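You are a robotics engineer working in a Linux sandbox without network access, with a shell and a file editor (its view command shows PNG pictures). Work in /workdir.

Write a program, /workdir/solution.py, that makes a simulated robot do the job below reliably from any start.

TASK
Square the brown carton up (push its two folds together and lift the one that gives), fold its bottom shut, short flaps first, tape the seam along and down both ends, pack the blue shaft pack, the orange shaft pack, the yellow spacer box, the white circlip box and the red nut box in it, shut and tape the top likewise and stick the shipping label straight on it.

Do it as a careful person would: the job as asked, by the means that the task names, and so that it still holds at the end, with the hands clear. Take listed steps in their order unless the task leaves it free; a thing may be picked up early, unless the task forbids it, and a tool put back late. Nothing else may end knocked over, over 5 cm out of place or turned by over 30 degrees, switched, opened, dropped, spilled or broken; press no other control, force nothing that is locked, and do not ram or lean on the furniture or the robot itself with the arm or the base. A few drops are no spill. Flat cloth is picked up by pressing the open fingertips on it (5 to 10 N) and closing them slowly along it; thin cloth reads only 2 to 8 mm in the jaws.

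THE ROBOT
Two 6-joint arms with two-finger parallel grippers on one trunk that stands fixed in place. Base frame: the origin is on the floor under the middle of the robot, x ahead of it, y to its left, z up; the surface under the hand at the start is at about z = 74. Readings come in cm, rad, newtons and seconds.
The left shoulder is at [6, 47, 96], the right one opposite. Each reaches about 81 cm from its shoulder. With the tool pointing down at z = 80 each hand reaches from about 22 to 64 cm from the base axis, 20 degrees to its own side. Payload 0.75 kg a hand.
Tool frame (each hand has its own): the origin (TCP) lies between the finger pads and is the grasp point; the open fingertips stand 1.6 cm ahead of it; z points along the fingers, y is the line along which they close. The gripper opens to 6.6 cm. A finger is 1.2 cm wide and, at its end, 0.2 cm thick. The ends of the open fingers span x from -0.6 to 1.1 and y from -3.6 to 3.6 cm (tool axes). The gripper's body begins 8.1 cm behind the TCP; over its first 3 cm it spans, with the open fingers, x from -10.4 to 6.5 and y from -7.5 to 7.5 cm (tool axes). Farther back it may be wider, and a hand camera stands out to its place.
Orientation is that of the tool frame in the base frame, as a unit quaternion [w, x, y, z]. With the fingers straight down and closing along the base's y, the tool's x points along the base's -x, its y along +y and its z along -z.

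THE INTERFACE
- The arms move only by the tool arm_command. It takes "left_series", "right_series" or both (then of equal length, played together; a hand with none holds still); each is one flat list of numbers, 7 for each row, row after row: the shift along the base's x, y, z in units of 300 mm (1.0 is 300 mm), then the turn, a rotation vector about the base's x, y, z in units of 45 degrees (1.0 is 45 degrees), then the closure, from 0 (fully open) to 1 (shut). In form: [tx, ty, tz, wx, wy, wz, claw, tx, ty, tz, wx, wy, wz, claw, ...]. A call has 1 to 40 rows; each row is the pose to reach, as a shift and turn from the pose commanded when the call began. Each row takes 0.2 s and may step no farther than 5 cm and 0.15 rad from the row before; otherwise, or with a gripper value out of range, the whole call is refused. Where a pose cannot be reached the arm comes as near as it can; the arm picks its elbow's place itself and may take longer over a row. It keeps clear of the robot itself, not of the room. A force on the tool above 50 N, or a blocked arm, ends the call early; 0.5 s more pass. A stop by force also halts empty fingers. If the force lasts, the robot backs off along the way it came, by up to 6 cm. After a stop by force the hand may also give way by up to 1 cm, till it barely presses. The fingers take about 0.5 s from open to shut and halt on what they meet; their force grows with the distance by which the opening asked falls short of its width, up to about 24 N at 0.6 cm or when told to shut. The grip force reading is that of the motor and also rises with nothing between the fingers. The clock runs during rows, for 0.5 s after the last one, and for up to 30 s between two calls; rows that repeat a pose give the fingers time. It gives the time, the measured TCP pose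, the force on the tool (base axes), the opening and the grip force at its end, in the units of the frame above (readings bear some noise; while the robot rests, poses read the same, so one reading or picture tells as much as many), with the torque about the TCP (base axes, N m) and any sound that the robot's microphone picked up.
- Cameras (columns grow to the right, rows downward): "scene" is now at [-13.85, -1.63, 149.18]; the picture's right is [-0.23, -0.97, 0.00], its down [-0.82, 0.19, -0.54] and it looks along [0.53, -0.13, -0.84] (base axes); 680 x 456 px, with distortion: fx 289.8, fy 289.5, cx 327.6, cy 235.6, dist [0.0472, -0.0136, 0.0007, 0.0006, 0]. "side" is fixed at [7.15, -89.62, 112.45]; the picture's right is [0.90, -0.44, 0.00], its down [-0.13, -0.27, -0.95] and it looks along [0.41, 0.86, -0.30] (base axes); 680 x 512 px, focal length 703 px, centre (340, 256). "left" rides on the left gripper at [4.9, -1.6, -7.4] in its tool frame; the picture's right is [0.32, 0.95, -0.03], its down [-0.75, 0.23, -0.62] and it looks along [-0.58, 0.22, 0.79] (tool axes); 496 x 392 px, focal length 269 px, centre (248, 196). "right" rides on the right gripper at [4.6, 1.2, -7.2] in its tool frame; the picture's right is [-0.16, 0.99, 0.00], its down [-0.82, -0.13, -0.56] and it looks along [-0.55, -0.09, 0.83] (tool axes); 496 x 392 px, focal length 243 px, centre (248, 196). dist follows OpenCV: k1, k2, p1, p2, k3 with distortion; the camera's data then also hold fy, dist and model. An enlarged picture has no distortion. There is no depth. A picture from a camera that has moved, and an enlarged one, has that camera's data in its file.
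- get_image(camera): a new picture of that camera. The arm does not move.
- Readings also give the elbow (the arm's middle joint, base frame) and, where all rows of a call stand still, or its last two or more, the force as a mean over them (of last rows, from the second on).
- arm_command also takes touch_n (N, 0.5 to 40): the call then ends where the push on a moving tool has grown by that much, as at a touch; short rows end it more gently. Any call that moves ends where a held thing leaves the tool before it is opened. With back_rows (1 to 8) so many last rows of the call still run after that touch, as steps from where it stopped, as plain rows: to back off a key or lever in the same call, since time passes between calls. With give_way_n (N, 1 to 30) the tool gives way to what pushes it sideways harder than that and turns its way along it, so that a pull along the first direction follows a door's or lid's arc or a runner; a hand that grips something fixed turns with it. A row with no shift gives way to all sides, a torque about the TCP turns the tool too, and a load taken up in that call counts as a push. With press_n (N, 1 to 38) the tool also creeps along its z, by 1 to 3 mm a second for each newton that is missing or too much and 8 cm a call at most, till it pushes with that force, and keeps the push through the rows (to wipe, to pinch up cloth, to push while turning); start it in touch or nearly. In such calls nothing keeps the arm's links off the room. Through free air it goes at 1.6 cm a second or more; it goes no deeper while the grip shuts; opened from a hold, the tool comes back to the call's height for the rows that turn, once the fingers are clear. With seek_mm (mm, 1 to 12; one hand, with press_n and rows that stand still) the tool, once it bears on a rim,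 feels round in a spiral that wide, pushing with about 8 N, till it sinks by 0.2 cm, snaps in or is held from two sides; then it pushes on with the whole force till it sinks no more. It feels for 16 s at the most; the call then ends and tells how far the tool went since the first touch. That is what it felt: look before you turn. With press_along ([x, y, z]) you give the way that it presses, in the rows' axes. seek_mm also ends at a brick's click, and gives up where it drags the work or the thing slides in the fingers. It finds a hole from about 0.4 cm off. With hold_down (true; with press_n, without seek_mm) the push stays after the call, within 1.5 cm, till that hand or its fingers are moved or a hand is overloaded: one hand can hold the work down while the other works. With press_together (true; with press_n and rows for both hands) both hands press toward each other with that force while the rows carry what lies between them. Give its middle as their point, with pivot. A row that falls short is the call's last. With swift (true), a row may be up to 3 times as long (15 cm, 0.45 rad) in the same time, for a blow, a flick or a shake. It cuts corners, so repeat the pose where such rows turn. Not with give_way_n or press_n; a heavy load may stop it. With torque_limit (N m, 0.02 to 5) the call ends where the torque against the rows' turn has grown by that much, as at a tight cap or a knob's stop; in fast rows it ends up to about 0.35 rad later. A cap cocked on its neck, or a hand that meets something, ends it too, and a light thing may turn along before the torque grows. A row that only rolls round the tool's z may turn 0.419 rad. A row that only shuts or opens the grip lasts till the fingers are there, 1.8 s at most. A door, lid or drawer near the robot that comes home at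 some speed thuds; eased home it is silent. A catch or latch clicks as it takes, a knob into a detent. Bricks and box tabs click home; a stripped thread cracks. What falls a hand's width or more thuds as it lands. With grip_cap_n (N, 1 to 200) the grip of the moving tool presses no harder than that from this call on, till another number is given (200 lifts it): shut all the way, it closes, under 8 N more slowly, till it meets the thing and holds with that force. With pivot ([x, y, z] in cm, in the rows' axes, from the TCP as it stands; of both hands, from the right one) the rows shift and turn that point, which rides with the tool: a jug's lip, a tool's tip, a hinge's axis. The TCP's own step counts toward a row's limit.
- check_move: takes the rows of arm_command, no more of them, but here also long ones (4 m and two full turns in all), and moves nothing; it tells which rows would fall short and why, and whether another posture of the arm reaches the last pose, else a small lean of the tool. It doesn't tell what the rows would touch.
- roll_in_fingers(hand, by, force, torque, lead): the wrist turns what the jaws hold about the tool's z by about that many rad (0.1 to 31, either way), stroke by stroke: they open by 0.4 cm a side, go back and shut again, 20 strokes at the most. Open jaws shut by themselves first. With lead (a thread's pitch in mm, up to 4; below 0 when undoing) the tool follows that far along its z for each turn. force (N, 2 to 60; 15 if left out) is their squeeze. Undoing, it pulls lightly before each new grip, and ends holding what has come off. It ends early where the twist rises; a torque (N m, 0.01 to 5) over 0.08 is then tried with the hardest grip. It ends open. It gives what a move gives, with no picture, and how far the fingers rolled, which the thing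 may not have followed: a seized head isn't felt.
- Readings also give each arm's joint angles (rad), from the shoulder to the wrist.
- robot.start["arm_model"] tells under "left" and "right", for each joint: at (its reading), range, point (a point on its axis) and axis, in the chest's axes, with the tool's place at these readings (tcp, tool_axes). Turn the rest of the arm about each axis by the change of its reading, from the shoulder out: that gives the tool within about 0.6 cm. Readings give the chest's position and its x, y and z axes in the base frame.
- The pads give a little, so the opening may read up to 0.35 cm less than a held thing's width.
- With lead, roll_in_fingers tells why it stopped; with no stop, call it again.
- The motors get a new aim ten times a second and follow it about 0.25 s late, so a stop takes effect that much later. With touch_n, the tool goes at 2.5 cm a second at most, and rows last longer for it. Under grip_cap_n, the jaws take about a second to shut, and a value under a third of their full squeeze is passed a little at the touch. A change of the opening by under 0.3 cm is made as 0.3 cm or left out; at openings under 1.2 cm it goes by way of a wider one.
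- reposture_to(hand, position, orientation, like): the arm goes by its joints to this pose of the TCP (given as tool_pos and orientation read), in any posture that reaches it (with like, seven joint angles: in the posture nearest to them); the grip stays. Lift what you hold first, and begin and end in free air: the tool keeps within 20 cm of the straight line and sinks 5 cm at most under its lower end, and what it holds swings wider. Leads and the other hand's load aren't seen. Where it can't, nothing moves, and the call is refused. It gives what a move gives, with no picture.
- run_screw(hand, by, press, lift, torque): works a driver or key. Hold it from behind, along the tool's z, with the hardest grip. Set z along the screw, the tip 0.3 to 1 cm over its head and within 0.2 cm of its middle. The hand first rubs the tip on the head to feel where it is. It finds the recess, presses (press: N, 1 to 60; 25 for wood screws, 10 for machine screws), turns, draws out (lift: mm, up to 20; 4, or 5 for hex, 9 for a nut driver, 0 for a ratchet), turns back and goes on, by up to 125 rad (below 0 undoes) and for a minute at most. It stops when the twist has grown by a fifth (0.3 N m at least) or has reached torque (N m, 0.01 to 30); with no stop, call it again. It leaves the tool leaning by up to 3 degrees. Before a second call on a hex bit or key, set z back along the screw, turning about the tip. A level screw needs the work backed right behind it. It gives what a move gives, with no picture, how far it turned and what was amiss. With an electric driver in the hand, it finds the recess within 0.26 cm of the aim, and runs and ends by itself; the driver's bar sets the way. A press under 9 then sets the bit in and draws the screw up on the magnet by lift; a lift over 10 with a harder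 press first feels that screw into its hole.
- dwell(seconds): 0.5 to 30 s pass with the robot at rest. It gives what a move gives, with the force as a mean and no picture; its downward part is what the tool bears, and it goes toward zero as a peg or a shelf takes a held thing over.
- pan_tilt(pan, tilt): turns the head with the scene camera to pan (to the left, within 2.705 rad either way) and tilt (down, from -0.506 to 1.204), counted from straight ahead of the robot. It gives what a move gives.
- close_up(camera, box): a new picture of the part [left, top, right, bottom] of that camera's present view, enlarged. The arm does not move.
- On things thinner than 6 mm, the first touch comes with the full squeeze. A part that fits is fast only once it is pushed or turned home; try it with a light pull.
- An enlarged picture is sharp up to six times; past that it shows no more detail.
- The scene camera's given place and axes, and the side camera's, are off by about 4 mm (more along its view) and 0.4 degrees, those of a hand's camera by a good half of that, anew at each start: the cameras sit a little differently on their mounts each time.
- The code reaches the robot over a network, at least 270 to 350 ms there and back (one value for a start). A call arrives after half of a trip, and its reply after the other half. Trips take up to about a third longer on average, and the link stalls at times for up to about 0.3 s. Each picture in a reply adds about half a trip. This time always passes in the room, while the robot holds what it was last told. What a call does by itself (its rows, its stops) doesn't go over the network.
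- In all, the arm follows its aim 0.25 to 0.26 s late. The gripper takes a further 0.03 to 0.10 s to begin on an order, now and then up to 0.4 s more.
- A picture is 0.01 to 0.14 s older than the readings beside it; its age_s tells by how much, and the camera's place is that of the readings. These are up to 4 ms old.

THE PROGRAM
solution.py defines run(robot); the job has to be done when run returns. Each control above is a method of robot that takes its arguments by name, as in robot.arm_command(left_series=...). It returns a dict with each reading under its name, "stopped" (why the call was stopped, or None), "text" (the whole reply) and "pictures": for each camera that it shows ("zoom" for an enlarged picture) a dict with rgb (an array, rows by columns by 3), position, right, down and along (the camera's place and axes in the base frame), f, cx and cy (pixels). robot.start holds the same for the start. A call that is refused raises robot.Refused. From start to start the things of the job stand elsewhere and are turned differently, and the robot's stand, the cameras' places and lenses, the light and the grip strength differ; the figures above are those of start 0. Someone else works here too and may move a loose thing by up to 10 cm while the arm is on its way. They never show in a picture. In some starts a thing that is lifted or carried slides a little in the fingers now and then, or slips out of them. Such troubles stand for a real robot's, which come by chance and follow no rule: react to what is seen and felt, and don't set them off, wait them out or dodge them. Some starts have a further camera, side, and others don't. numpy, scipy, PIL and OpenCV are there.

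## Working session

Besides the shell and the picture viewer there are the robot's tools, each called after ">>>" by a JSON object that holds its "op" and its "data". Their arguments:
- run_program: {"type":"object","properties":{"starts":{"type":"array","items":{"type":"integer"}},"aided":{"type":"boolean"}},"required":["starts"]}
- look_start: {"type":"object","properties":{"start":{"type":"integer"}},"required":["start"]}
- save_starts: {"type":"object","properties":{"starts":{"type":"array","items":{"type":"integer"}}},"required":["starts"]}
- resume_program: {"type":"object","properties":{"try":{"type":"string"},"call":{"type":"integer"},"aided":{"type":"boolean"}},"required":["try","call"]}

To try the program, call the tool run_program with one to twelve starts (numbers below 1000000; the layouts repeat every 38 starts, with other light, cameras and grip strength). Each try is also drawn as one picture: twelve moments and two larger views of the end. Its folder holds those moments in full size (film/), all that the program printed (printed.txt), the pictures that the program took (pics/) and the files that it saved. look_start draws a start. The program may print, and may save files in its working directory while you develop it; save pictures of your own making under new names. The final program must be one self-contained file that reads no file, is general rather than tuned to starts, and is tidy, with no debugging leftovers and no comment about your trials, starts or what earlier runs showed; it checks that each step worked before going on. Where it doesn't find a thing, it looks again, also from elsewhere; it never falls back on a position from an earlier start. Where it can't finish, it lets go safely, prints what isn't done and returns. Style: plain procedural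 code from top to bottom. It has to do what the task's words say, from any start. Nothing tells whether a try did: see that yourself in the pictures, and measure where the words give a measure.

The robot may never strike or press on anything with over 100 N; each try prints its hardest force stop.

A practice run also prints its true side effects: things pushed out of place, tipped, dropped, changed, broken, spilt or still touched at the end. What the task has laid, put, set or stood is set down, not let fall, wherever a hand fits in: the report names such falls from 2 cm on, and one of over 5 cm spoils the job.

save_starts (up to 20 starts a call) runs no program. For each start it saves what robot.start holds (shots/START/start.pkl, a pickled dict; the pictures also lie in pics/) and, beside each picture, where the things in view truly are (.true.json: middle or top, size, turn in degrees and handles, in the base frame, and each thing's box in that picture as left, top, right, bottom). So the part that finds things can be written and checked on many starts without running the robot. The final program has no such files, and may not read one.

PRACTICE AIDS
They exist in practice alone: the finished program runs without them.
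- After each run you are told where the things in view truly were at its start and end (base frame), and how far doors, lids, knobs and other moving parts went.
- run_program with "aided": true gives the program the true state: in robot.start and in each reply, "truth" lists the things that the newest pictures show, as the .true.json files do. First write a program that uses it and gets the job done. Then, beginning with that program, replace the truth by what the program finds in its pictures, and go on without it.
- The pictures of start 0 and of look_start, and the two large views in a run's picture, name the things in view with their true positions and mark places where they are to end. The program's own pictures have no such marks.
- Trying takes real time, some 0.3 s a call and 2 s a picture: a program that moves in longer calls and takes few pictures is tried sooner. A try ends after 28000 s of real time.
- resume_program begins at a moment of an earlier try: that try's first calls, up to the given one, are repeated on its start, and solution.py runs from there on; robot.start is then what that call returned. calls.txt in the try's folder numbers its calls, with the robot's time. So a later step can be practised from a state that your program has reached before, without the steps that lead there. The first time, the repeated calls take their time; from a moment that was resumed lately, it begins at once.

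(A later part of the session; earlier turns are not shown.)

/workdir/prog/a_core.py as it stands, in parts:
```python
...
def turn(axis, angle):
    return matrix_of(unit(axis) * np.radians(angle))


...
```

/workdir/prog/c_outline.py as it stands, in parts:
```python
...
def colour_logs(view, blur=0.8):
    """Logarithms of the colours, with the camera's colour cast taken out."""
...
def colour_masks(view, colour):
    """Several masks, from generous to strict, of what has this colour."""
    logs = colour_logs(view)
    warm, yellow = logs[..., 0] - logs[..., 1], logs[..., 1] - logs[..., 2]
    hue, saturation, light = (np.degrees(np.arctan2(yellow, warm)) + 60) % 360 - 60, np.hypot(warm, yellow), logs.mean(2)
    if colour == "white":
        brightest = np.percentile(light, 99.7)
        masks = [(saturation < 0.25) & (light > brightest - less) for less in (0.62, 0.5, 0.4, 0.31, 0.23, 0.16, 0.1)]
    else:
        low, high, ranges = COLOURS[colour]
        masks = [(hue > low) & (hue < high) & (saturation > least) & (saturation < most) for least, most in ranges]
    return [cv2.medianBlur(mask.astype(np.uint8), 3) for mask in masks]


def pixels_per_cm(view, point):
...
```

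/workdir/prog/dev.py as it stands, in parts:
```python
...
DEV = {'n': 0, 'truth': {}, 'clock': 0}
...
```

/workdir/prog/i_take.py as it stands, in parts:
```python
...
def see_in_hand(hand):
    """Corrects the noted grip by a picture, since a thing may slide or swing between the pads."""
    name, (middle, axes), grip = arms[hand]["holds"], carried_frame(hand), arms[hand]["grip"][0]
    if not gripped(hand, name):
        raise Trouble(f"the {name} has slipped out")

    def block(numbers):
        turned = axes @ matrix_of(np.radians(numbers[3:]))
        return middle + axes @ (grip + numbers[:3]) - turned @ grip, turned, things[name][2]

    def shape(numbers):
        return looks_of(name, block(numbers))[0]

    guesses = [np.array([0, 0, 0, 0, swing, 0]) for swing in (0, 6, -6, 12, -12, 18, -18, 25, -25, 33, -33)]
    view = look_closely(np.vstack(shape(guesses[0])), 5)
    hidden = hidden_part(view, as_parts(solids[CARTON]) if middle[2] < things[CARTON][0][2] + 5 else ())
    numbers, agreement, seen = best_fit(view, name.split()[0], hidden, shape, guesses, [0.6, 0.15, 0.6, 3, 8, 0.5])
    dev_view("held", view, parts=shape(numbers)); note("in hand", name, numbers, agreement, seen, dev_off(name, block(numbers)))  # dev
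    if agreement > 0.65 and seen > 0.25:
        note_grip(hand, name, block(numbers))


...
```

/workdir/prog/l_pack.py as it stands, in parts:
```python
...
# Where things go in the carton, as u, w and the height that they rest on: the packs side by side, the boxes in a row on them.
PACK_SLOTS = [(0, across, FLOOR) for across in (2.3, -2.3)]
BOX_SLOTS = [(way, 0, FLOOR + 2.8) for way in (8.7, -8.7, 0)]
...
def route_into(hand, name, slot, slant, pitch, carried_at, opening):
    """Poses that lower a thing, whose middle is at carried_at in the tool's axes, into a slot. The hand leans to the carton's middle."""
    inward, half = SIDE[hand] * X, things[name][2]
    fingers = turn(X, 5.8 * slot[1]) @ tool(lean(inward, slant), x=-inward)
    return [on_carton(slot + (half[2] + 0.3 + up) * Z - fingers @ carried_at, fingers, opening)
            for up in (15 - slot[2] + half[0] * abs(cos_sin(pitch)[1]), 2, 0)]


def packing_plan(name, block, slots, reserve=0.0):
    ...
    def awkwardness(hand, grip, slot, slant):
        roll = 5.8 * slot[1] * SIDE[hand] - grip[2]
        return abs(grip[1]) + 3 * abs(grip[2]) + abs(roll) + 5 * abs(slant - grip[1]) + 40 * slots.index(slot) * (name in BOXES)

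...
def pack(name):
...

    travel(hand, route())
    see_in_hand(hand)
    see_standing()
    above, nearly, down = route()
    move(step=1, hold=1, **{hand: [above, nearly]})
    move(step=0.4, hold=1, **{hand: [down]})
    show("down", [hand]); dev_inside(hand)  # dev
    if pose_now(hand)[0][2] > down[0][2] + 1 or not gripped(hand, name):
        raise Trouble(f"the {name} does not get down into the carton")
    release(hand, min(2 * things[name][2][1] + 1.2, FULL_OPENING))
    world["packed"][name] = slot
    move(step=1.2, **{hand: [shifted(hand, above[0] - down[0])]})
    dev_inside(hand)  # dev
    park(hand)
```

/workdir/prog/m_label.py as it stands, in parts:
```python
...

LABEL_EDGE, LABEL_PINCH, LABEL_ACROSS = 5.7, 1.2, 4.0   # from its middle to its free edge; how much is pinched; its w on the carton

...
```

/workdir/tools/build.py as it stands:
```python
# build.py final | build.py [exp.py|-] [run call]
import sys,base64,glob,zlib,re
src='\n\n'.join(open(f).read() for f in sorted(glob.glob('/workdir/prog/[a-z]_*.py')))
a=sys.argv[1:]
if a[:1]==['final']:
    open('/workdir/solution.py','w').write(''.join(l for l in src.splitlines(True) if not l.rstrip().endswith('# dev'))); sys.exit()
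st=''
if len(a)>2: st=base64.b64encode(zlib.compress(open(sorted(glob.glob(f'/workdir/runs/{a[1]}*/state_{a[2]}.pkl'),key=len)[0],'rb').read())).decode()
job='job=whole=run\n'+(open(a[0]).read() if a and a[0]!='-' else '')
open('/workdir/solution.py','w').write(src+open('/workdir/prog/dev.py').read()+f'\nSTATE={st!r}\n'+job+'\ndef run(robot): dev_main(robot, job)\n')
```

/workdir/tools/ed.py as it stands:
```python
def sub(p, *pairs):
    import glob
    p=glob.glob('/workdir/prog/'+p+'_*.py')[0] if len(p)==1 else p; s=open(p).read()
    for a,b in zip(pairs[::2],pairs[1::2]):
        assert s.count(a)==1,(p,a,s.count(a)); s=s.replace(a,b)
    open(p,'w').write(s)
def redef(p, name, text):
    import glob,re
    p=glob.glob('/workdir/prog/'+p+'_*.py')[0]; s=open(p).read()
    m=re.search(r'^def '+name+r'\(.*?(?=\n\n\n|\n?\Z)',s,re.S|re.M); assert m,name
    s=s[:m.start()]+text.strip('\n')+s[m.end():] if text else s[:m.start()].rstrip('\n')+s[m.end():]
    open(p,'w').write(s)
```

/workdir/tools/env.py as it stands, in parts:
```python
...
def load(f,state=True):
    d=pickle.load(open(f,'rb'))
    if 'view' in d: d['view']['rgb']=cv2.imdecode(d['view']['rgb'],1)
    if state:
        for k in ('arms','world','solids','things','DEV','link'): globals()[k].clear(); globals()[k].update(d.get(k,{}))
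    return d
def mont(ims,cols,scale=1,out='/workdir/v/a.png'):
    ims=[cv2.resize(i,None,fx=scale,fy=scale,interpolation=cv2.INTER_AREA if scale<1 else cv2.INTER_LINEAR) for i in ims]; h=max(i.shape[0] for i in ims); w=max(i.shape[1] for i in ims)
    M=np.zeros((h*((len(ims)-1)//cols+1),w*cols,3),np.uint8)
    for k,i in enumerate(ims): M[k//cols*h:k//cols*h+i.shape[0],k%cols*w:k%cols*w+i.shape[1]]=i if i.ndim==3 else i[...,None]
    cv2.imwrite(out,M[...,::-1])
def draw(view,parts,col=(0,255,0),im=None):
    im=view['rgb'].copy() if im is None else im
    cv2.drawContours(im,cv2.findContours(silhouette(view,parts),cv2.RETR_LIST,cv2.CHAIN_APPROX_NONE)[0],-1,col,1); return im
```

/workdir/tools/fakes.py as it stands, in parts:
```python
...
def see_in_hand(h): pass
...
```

View /workdir/v/a.png

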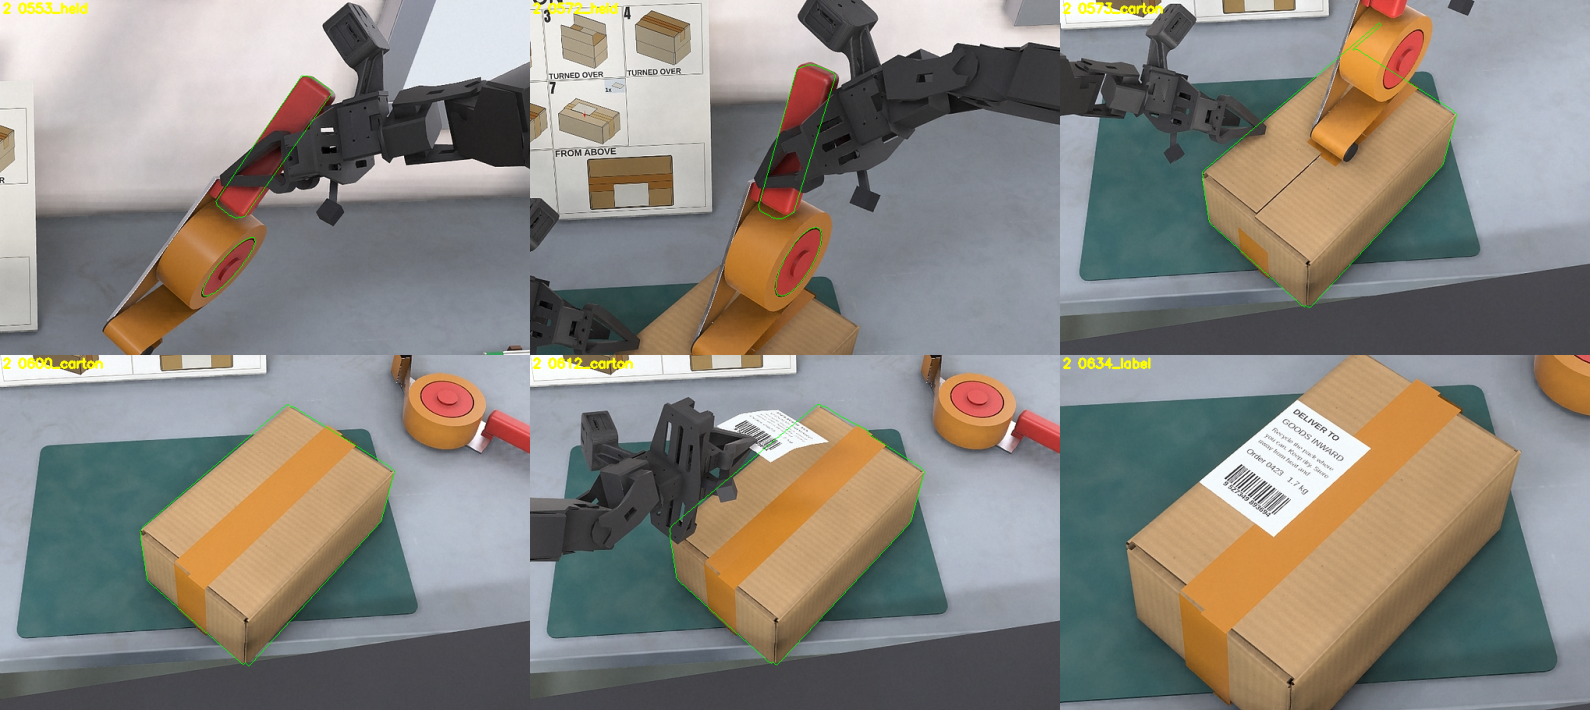

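```bash
cd /workdir && python3 - <<'E'
exec(open('/workdir/tools/env.py').read())
d=load(glob.glob('runs/083_start2/view_0428*')[0]); v=d['view']
ims=[draw(v,d['parts'])]+[m*255 for m in colour_masks(v,'orange')]
for n in (432,499): ims.append(load(glob.glob(f'runs/083_start2/view_0{n}*')[0])['view']['rgb'])
l=colour_logs(v); ims.append(np.uint8(np.clip((l[...,0]-l[...,1])*400,0,255)))
mont(ims,3,0.6)
E
```

```text
(no output)
```

View /workdir/v/a.png

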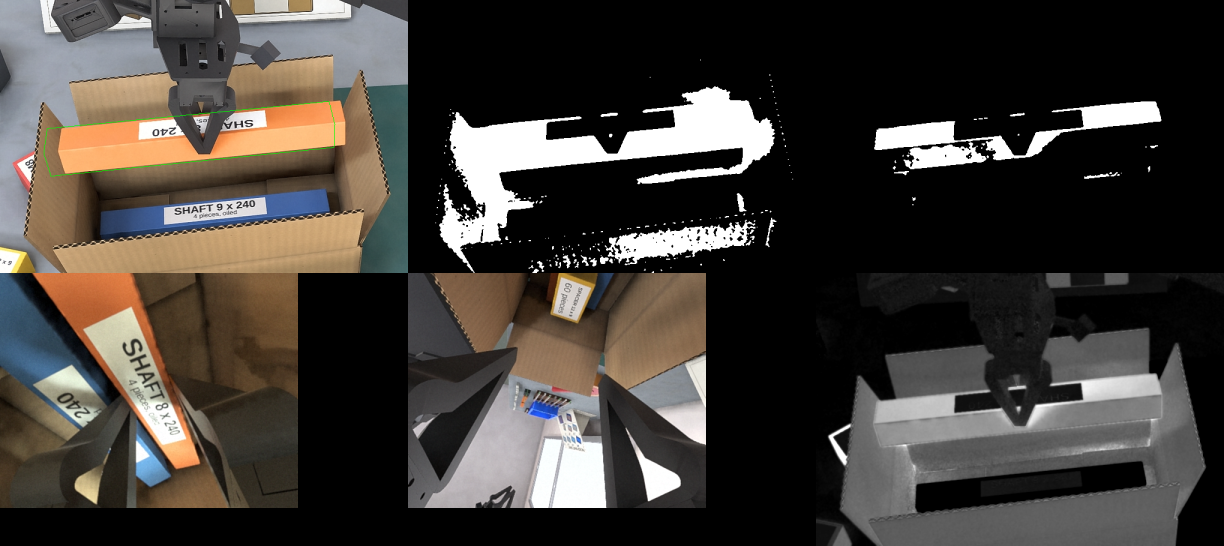

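```bash
cd /workdir && cat > /tmp/e1.py <<'E'
exec(open('/workdir/tools/ed.py').read())
sub('c','''for least, most in ranges]
''','''for least, most in ranges]
    if colour == "orange" and masks[1].any():   # in bright light it is as pale as the carton, but redder
        masks.append(masks[0] & (logs[..., 0] > np.percentile(logs[masks[1], 0], 70) - 0.12))
''')
sub('i','[0.6, 0.15, 0.6, 3, 8, 0.5]','[0.5, 0.1, 0.4, 2, 8, 0.5]')
sub('l','(2.3, -2.3)','(2.5, -2.5)','turn(X, 5.8 * slot[1])','turn(X, 4.6 * slot[1])','roll = 5.8 * slot[1]','roll = 4.6 * slot[1]',
 '(half[2] + 0.3 + up)','(half[2] + 0.3 + 0.1 * abs(slot[1]) + up)','down[0][2] + 1 or','down[0][2] + 1.4 or')
sub('m','5.7, 1.2, 4.0','5.7, 1.2, 3.4')
E
python3 /tmp/e1.py; cat > /tmp/t.py <<'E'
exec(open('/workdir/tools/env.py').read())
d=load(glob.glob('runs/083_start2/view_0428*')[0]); v=d['view']
def look_closely(*a): return v
see_in_hand('right')
E
python3 /tmp/t.py; cat > exp/go.py <<'E'
def job(robot):
    DEV['allow']=DEV.get('troubles',0)+3
    whole(robot)
E
python3 tools/build.py exp/go.py
```

```text
in hand orange shaft pack [ 0.27 -0.19 -0.01  6.13 -1.44 -0.2 ] 0.93 0.84 (off [-0.06 -0.16 -0.28])
```

>>> {"op": "run_program", "data": {"starts": [0,3,7,12,20,23], "aided": true}}

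```text
start 0: the program ran to its end; ended at 758 s after 354 calls; force stops 0; side effects: none; picture: runs/084_start0/film.png
truly, at the start (base frame, cm): brown carton middle [36.7, -8.2, 74.2], turned -94.0 degrees; blue shaft pack middle [55.3, -0.3, 75.2], turned -95.0 degrees; brown carton inside top [32.2, -7.9, 82.4], turned -94.0 degrees; orange shaft pack middle [54.6, -30.7, 75.2], turned -88.0 degrees; yellow spacer box middle [45.1, 12.3, 75.6], turned -37.0 degrees; white circlip box middle [31.0, 12.9, 75.6], turned -176.0 degrees; red nut box middle [32.3, 32.5, 75.6], turned 102.0 degrees; shipping label middle [48.8, 24.0, 81.3], turned -94.0 degrees; brown carton left bottom flap middle [28.3, -2.1, 74.9], turned to 0.0 degrees (shut 90.0, open 0.0); brown carton front bottom flap middle [27.6, -7.5, 74.2], turned to 0.0 degrees (shut 90.0, open 0.0); brown carton left wall middle [37.1, -2.7, 74.9], turned to 2.0 degrees (shut 90.0, open 0.0); label feeder middle [51.3, 23.8, 77.6], turned -94.0 degrees; brown carton back bottom flap middle [26.4, -23.5, 75.2], turned to 0.0 degrees (shut 90.0, open 0.0); brown carton back wall middle [35.5, -24.2, 75.2], turned to 178.0 degrees (shut 90.0, open 0.0); brown carton left top flap middle [45.8, -3.4, 74.9], turned to 0.0 degrees (shut 90.0, open 0.0); brown carton front top flap middle [45.8, -8.9, 74.2], turned to 0.0 degrees (shut 90.0, open 0.0)
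truly, at the end (base frame, cm): brown carton middle [37.2, -7.6, 74.2], turned -92.0 degrees; blue shaft pack middle [55.3, -0.3, 75.2], turned -95.0 degrees; brown carton inside top [32.8, -7.4, 82.4], turned -92.0 degrees; orange shaft pack middle [54.6, -30.7, 75.2], turned -88.0 degrees; yellow spacer box middle [36.0, 24.5, 75.6], turned 120.0 degrees; white circlip box middle [26.3, 25.1, 75.6], turned 120.0 degrees; red nut box middle [29.9, 34.4, 75.6], turned -60.0 degrees; shipping label middle [48.8, 24.0, 81.3], turned -94.0 degrees; red tape gun middle [37.1, -52.8, 76.7], turned 53.0 degrees
truly, parts that move: brown carton left bottom flap turns from 90 (shut) to 0 (open) degrees: 0 at the start, 0 to 0.2 on the way, 0.2 at the end; brown carton front bottom flap turns from 90 (shut) to 0 (open) degrees: 0 at the start, 0 to 0 on the way, -0 at the end; brown carton left wall turns from 90 (shut) to 0 (open) degrees: 2 at the start, 2 to 85 on the way, 27.2 at the end; brown carton back bottom flap turns from 90 (shut) to 0 (open) degrees: 0 at the start, 0 to 0 on the way, 0 at the end; brown carton back wall turns from 90 (shut) to 0 (open) degrees: 178 at the start, 95 to 178 on the way, 152.8 at the end; brown carton left top flap turns from 90 (shut) to 0 (open) degrees: 0 at the start, 0 to 0.2 on the way, 0.2 at the end; brown carton front top flap turns from 90 (shut) to 0 (open) degrees: 0 at the start, 0 to 0 on the way, 0 at the end; brown carton right bottom flap turns from 90 (shut) to 0 (open) degrees: -0 at the start, -0 to -0 on the way, 0 at the end
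Trouble in squaring the carton up: the carton is not as expected.
Trouble in squaring the carton up: the brown carton is not to be found.
Trouble in squaring the carton up: the brown carton is not to be found.

start 3: the program ran to its end; ended at 711 s after 342 calls; force stops 0; side effects: none; picture: runs/084_start3/film.png
truly, at the start (base frame, cm): brown carton middle [44.3, -4.4, 75.3], turned -93.0 degrees; blue shaft pack middle [66.6, -18.9, 76.3], turned 105.0 degrees; brown carton inside top [39.9, -4.1, 83.4], turned -93.0 degrees; orange shaft pack middle [64.2, 7.1, 76.3], turned 109.0 degrees; yellow spacer box middle [43.3, 18.3, 76.8], turned 49.0 degrees; white circlip box middle [54.3, 20.8, 76.8], turned -101.0 degrees; red nut box middle [32.0, 27.3, 76.8], turned -105.0 degrees; shipping label middle [67.1, 27.7, 82.4], turned -81.0 degrees; brown carton front bottom flap middle [35.2, -3.9, 75.3], turned to 0.0 degrees (shut 90.0, open 0.0); brown carton left bottom flap middle [35.8, 1.6, 75.9], turned to 0.0 degrees (shut 90.0, open 0.0); brown carton back bottom flap middle [34.4, -19.9, 76.2], turned to 0.0 degrees (shut 90.0, open 0.0); brown carton left wall middle [44.6, 1.1, 75.9], turned to 2.0 degrees (shut 90.0, open 0.0); label feeder middle [69.6, 28.1, 78.6], turned -81.0 degrees; brown carton left top flap middle [53.3, 0.7, 75.9], turned to 0.0 degrees (shut 90.0, open 0.0); brown carton back wall middle [43.6, -20.3, 76.2], turned to 178.0 degrees (shut 90.0, open 0.0); brown carton right bottom flap middle [34.6, -25.4, 75.5], turned to -0.0 degrees (shut 90.0, open 0.0)
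truly, at the end (base frame, cm): blue shaft pack middle [66.6, -18.9, 76.3], turned 105.0 degrees; brown carton inside top [40.7, 2.5, 83.4], turned -93.0 degrees; orange shaft pack middle [64.2, 7.1, 76.3], turned 109.0 degrees; yellow spacer box middle [28.9, 37.0, 76.8], turned -90.0 degrees; white circlip box middle [54.3, 20.8, 76.8], turned -101.0 degrees; red nut box middle [32.0, 27.3, 76.8], turned -105.0 degrees; shipping label middle [67.1, 27.7, 82.4], turned -81.0 degrees
truly, parts that move: brown carton front bottom flap turns from 90 (shut) to 0 (open) degrees: 0 at the start, 0 to 0 on the way, 0 at the end; brown carton left bottom flap turns from 90 (shut) to 0 (open) degrees: 0 at the start, 0 to 0 on the way, 0 at the end; brown carton back bottom flap turns from 90 (shut) to 0 (open) degrees: 0 at the start, 0 to 0.1 on the way, 0.1 at the end; brown carton left wall turns from 90 (shut) to 0 (open) degrees: 2 at the start, 2 to 77.1 on the way, 18.2 at the end; brown carton left top flap turns from 90 (shut) to 0 (open) degrees: 0 at the start, 0 to 0 on the way, 0 at the end; brown carton back wall turns from 90 (shut) to 0 (open) degrees: 178 at the start, 102.9 to 178 on the way, 161.8 at the end; brown carton right bottom flap turns from 90 (shut) to 0 (open) degrees: -0 at the start, -0 to -0 on the way, -0 at the end; brown carton right wall turns from 90 (shut) to 0 (open) degrees: 2 at the start, 2 to 77.1 on the way, 18.2 at the end
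Trouble in squaring the carton up: the carton is not as expected.
Trouble in squaring the carton up: the brown carton is not to be found.
Trouble in squaring the carton up: the brown carton is not to be found.

start 7: the program ran to its end; ended at 751 s after 338 calls; force stops 0; side effects: none; picture: runs/084_start7/film.png
truly, at the start (base frame, cm): brown carton middle [42.6, -2.1, 75.2], turned -80.0 degrees; blue shaft pack middle [63.1, 11.5, 76.3], turned -101.0 degrees; brown carton inside top [38.2, -2.8, 83.4], turned -80.0 degrees; orange shaft pack middle [60.9, -18.2, 76.3], turned -83.0 degrees; yellow spacer box middle [34.7, 27.1, 76.8], turned -33.0 degrees; white circlip box middle [43.4, 21.6, 76.8], turned 72.0 degrees; red nut box middle [38.6, 35.6, 76.8], turned -74.0 degrees; shipping label middle [55.6, 32.4, 82.4], turned -58.0 degrees; brown carton front bottom flap middle [33.6, -3.6, 75.2], turned to 0.0 degrees (shut 90.0, open 0.0); brown carton left bottom flap middle [33.1, 1.9, 75.9], turned to 0.0 degrees (shut 90.0, open 0.0); label feeder middle [57.8, 33.7, 78.6], turned -58.0 degrees; brown carton back bottom flap middle [36.3, -19.4, 76.2], turned to 0.0 degrees (shut 90.0, open 0.0); brown carton left wall middle [41.7, 3.4, 75.9], turned to 2.0 degrees (shut 90.0, open 0.0); brown carton back wall middle [45.3, -17.8, 76.2], turned to 178.0 degrees (shut 90.0, open 0.0); brown carton right bottom flap middle [37.7, -24.7, 75.5], turned to -0.0 degrees (shut 90.0, open 0.0); brown carton right wall middle [46.3, -23.3, 75.5], turned to 2.0 degrees (shut 90.0, open 0.0)
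truly, at the end (base frame, cm): brown carton middle [41.4, 8.9, 75.2], turned -80.0 degrees; blue shaft pack middle [63.1, 11.5, 76.3], turned -101.0 degrees; brown carton inside top [37.0, 8.1, 83.4], turned -80.0 degrees; orange shaft pack middle [60.9, -18.2, 76.3], turned -83.0 degrees; yellow spacer box middle [34.4, 28.3, 76.8], turned -27.0 degrees; white circlip box middle [41.8, 28.9, 76.8], turned 98.0 degrees; red nut box middle [38.5, 35.9, 76.8], turned -75.0 degrees; shipping label middle [55.6, 32.4, 82.4], turned -58.0 degrees; red tape gun middle [44.5, -44.9, 77.8], turned -22.0 degrees
truly, parts that move: brown carton front bottom flap turns from 90 (shut) to 0 (open) degrees: 0 at the start, 0 to 2 on the way, 0.9 at the end; brown carton left bottom flap turns from 90 (shut) to 0 (open) degrees: 0 at the start, 0 to 0 on the way, 0 at the end; brown carton back bottom flap turns from 90 (shut) to 0 (open) degrees: 0 at the start, 0 to 0.1 on the way, 0.1 at the end; brown carton left wall turns from 90 (shut) to 0 (open) degrees: 2 at the start, 2 to 82 on the way, 29.1 at the end; brown carton back wall turns from 90 (shut) to 0 (open) degrees: 178 at the start, 96.4 to 178 on the way, 150.9 at the end; brown carton right bottom flap turns from 90 (shut) to 0 (open) degrees: -0 at the start, -0.1 to -0 on the way, -0.1 at the end; brown carton right wall turns from 90 (shut) to 0 (open) degrees: 2 at the start, 2 to 83.6 on the way, 29.1 at the end; brown carton front top flap turns from 90 (shut) to 0 (open) degrees: 0 at the start, 0 to 0.5 on the way, 0.3 at the end
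Trouble in squaring the carton up: the carton is not as expected.
Trouble in squaring the carton up: the brown carton is not to be found.
Trouble in squaring the carton up: the brown carton is not to be found.

start 12: the program ran to its end; ended at 692 s after 341 calls; force stops 0; side effects: none; picture: runs/084_start12/film.png
truly, at the start (base frame, cm): brown carton middle [41.9, -8.7, 74.7], turned -103.0 degrees; blue shaft pack middle [56.8, -33.9, 75.7], turned 77.0 degrees; brown carton inside top [37.5, -7.7, 82.9], turned -103.0 degrees; orange shaft pack middle [61.0, -3.9, 75.7], turned 74.0 degrees; yellow spacer box middle [48.1, 18.1, 76.2], turned -107.0 degrees; white circlip box middle [31.9, 14.9, 76.2], turned -102.0 degrees; red nut box middle [39.8, 29.0, 76.2], turned -145.0 degrees; shipping label middle [58.9, 21.2, 81.9], turned -103.0 degrees; brown carton back wall middle [38.2, -24.3, 75.7], turned to 178.0 degrees (shut 90.0, open 0.0); brown carton back bottom flap middle [29.3, -22.2, 75.7], turned to 0.0 degrees (shut 90.0, open 0.0); brown carton back top flap middle [47.1, -26.4, 75.7], turned to 0.0 degrees (shut 90.0, open 0.0); brown carton front bottom flap middle [33.0, -6.6, 74.7], turned to 0.0 degrees (shut 90.0, open 0.0); brown carton left wall middle [43.1, -3.4, 75.4], turned to 2.0 degrees (shut 90.0, open 0.0); brown carton front top flap middle [50.8, -10.8, 74.7], turned to 0.0 degrees (shut 90.0, open 0.0); brown carton left bottom flap middle [34.6, -1.4, 75.4], turned to 0.0 degrees (shut 90.0, open 0.0); brown carton left top flap middle [51.7, -5.4, 75.4], turned to 0.0 degrees (shut 90.0, open 0.0)
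truly, at the end (base frame, cm): brown carton middle [44.0, 0.7, 74.7], turned -103.0 degrees; blue shaft pack middle [56.8, -33.9, 75.7], turned 77.0 degrees; brown carton inside top [39.6, 1.7, 82.9], turned -103.0 degrees; orange shaft pack middle [61.0, -3.9, 75.7], turned 74.0 degrees; yellow spacer box middle [43.9, 20.3, 76.2], turned 0.0 degrees; white circlip box middle [33.1, 20.4, 76.2], turned 1.0 degrees; red nut box middle [39.8, 29.0, 76.2], turned -145.0 degrees; shipping label middle [58.9, 21.2, 81.9], turned -103.0 degrees; red tape gun middle [35.7, -50.2, 77.2], turned -55.0 degrees
truly, parts that move: brown carton back wall turns from 90 (shut) to 0 (open) degrees: 178 at the start, 103 to 178 on the way, 156.1 at the end; brown carton back bottom flap turns from 90 (shut) to 0 (open) degrees: 0 at the start, 0 to 0 on the way, 0 at the end; brown carton back top flap turns from 90 (shut) to 0 (open) degrees: 0 at the start, 0 to 0 on the way, 0 at the end; brown carton front bottom flap turns from 90 (shut) to 0 (open) degrees: 0 at the start, 0 to 0.1 on the way, 0.1 at the end; brown carton left wall turns from 90 (shut) to 0 (open) degrees: 2 at the start, 2 to 77 on the way, 23.9 at the end; brown carton front top flap turns from 90 (shut) to 0 (open) degrees: 0 at the start, 0 to 0.5 on the way, 0.4 at the end; brown carton left bottom flap turns from 90 (shut) to 0 (open) degrees: 0 at the start, 0 to 0 on the way, -0 at the end; brown carton left top flap turns from 90 (shut) to 0 (open) degrees: 0 at the start, 0 to 0 on the way, -0 at the end
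Trouble in squaring the carton up: the carton is not as expected.
Trouble in squaring the carton up: the brown carton is not to be found.
Trouble in squaring the carton up: the brown carton is not to be found.

start 20: the program ran to its end; ended at 745 s after 329 calls; force stops 0; side effects: none; picture: runs/084_start20/film.png
truly, at the start (base frame, cm): brown carton middle [44.3, -0.7, 74.1], turned -92.0 degrees; blue shaft pack middle [64.3, -24.6, 75.1], turned -84.0 degrees; brown carton inside top [39.8, -0.5, 82.2], turned -92.0 degrees; orange shaft pack middle [63.7, 7.4, 75.1], turned -90.0 degrees; yellow spacer box middle [42.9, 37.6, 75.4], turned 138.0 degrees; white circlip box middle [30.3, 18.5, 75.4], turned 103.0 degrees; red nut box middle [43.8, 28.4, 75.4], turned 12.0 degrees; shipping label middle [54.1, 31.2, 81.2], turned -89.0 degrees; brown carton left bottom flap middle [35.8, 5.2, 74.7], turned to 0.0 degrees (shut 90.0, open 0.0); label feeder middle [56.7, 31.2, 77.4], turned -89.0 degrees; brown carton left wall middle [44.5, 4.8, 74.7], turned to 2.0 degrees (shut 90.0, open 0.0); brown carton front bottom flap middle [35.2, -0.3, 74.1], turned to 0.0 degrees (shut 90.0, open 0.0); brown carton back bottom flap middle [34.6, -16.3, 75.0], turned to 0.0 degrees (shut 90.0, open 0.0); brown carton left top flap middle [53.2, 4.5, 74.7], turned to 0.0 degrees (shut 90.0, open 0.0); brown carton back wall middle [43.7, -16.6, 75.0], turned to 178.0 degrees (shut 90.0, open 0.0); brown carton front top flap middle [53.4, -1.0, 74.1], turned to 0.0 degrees (shut 90.0, open 0.0)
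truly, at the end (base frame, cm): brown carton middle [44.4, 8.6, 74.1], turned -91.0 degrees; blue shaft pack middle [64.3, -24.6, 75.1], turned -84.0 degrees; brown carton inside top [39.9, 8.7, 82.2], turned -91.0 degrees; orange shaft pack middle [63.7, 7.4, 75.1], turned -90.0 degrees; yellow spacer box middle [42.9, 37.6, 75.4], turned 138.0 degrees; white circlip box middle [29.6, 31.6, 75.4], turned -90.0 degrees; red nut box middle [43.8, 28.4, 75.4], turned 12.0 degrees; shipping label middle [54.1, 31.2, 81.2], turned -89.0 degrees
truly, parts that move: brown carton left bottom flap turns from 90 (shut) to 0 (open) degrees: 0 at the start, 0 to 0 on the way, -0 at the end; brown carton left wall turns from 90 (shut) to 0 (open) degrees: 2 at the start, 2 to 78.5 on the way, 17.5 at the end; brown carton front bottom flap turns from 90 (shut) to 0 (open) degrees: 0 at the start, 0 to 0 on the way, 0 at the end; brown carton back bottom flap turns from 90 (shut) to 0 (open) degrees: 0 at the start, 0 to 0.1 on the way, 0.1 at the end; brown carton left top flap turns from 90 (shut) to 0 (open) degrees: 0 at the start, 0 to 0 on the way, -0 at the end; brown carton back wall turns from 90 (shut) to 0 (open) degrees: 178 at the start, 101.5 to 178 on the way, 162.5 at the end; brown carton front top flap turns from 90 (shut) to 0 (open) degrees: 0 at the start, 0 to 0.1 on the way, 0.1 at the end; brown carton back top flap turns from 90 (shut) to 0 (open) degrees: 0 at the start, 0 to 0.1 on the way, 0.1 at the end
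Trouble in squaring the carton up: the carton is not as expected.
Trouble in squaring the carton up: the brown carton is not to be found.
Trouble in squaring the carton up: the brown carton is not to be found.

start 23: the program ran to its end; ended at 792 s after 345 calls; force stops 0; side effects: none; picture: runs/084_start23/film.png
truly, at the start (base frame, cm): brown carton middle [35.7, -3.5, 74.0], turned -93.0 degrees; blue shaft pack middle [53.2, -27.7, 75.0], turned -88.0 degrees; brown carton inside top [31.3, -3.3, 82.2], turned -93.0 degrees; orange shaft pack middle [56.5, 6.9, 75.0], turned 76.0 degrees; yellow spacer box middle [31.8, 19.6, 75.6], turned 159.0 degrees; white circlip box middle [31.5, 32.9, 75.6], turned -97.0 degrees; red nut box middle [48.6, 15.9, 75.7], turned 86.0 degrees; shipping label middle [44.4, 34.0, 81.1], turned -86.0 degrees; brown carton back wall middle [35.0, -19.5, 74.9], turned to 178.0 degrees (shut 90.0, open 0.0); brown carton back bottom flap middle [25.9, -19.1, 74.9], turned to 0.0 degrees (shut 90.0, open 0.0); brown carton front bottom flap middle [26.6, -3.1, 74.0], turned to 0.0 degrees (shut 90.0, open 0.0); brown carton left wall middle [36.0, 2.0, 74.7], turned to 2.0 degrees (shut 90.0, open 0.0); brown carton back top flap middle [44.1, -19.9, 74.9], turned to 0.0 degrees (shut 90.0, open 0.0); brown carton front top flap middle [44.8, -3.9, 74.0], turned to 0.0 degrees (shut 90.0, open 0.0); brown carton left bottom flap middle [27.2, 2.4, 74.7], turned to 0.0 degrees (shut 90.0, open 0.0); brown carton right wall middle [34.7, -25.0, 74.3], turned to 2.0 degrees (shut 90.0, open 0.0)
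truly, at the end (base frame, cm): brown carton middle [36.3, 6.0, 74.0], turned -92.0 degrees; blue shaft pack middle [53.2, -27.7, 75.0], turned -88.0 degrees; brown carton inside top [31.8, 6.1, 82.2], turned -92.0 degrees; orange shaft pack middle [56.5, 6.9, 75.0], turned 76.0 degrees; yellow spacer box middle [21.9, 32.0, 75.6], turned -180.0 degrees; white circlip box middle [31.5, 32.9, 75.6], turned -97.0 degrees; red nut box middle [27.4, 23.8, 75.6], turned -180.0 degrees; shipping label middle [44.4, 34.0, 81.1], turned -86.0 degrees; red tape gun middle [38.9, -49.4, 76.5], turned 30.0 degrees
truly, parts that move: brown carton back wall turns from 90 (shut) to 0 (open) degrees: 178 at the start, 94.8 to 178 on the way, 148.4 at the end; brown carton back bottom flap turns from 90 (shut) to 0 (open) degrees: 0 at the start, 0 to 0 on the way, 0 at the end; brown carton front bottom flap turns from 90 (shut) to 0 (open) degrees: 0 at the start, 0 to 0 on the way, 0 at the end; brown carton left wall turns from 90 (shut) to 0 (open) degrees: 2 at the start, 2 to 85.1 on the way, 31.6 at the end; brown carton back top flap turns from 90 (shut) to 0 (open) degrees: 0 at the start, 0 to 0 on the way, 0 at the end; brown carton front top flap turns from 90 (shut) to 0 (open) degrees: 0 at the start, 0 to 0.1 on the way, 0.1 at the end; brown carton left bottom flap turns from 90 (shut) to 0 (open) degrees: 0 at the start, 0 to 0 on the way, 0 at the end; brown carton right wall turns from 90 (shut) to 0 (open) degrees: 2 at the start, 2 to 85.2 on the way, 31.6 at the end
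Trouble in squaring the carton up: the carton is not as expected.
Trouble in squaring the carton up: the brown carton is not to be found.
Trouble in squaring the carton up: the brown carton is not to be found.
```

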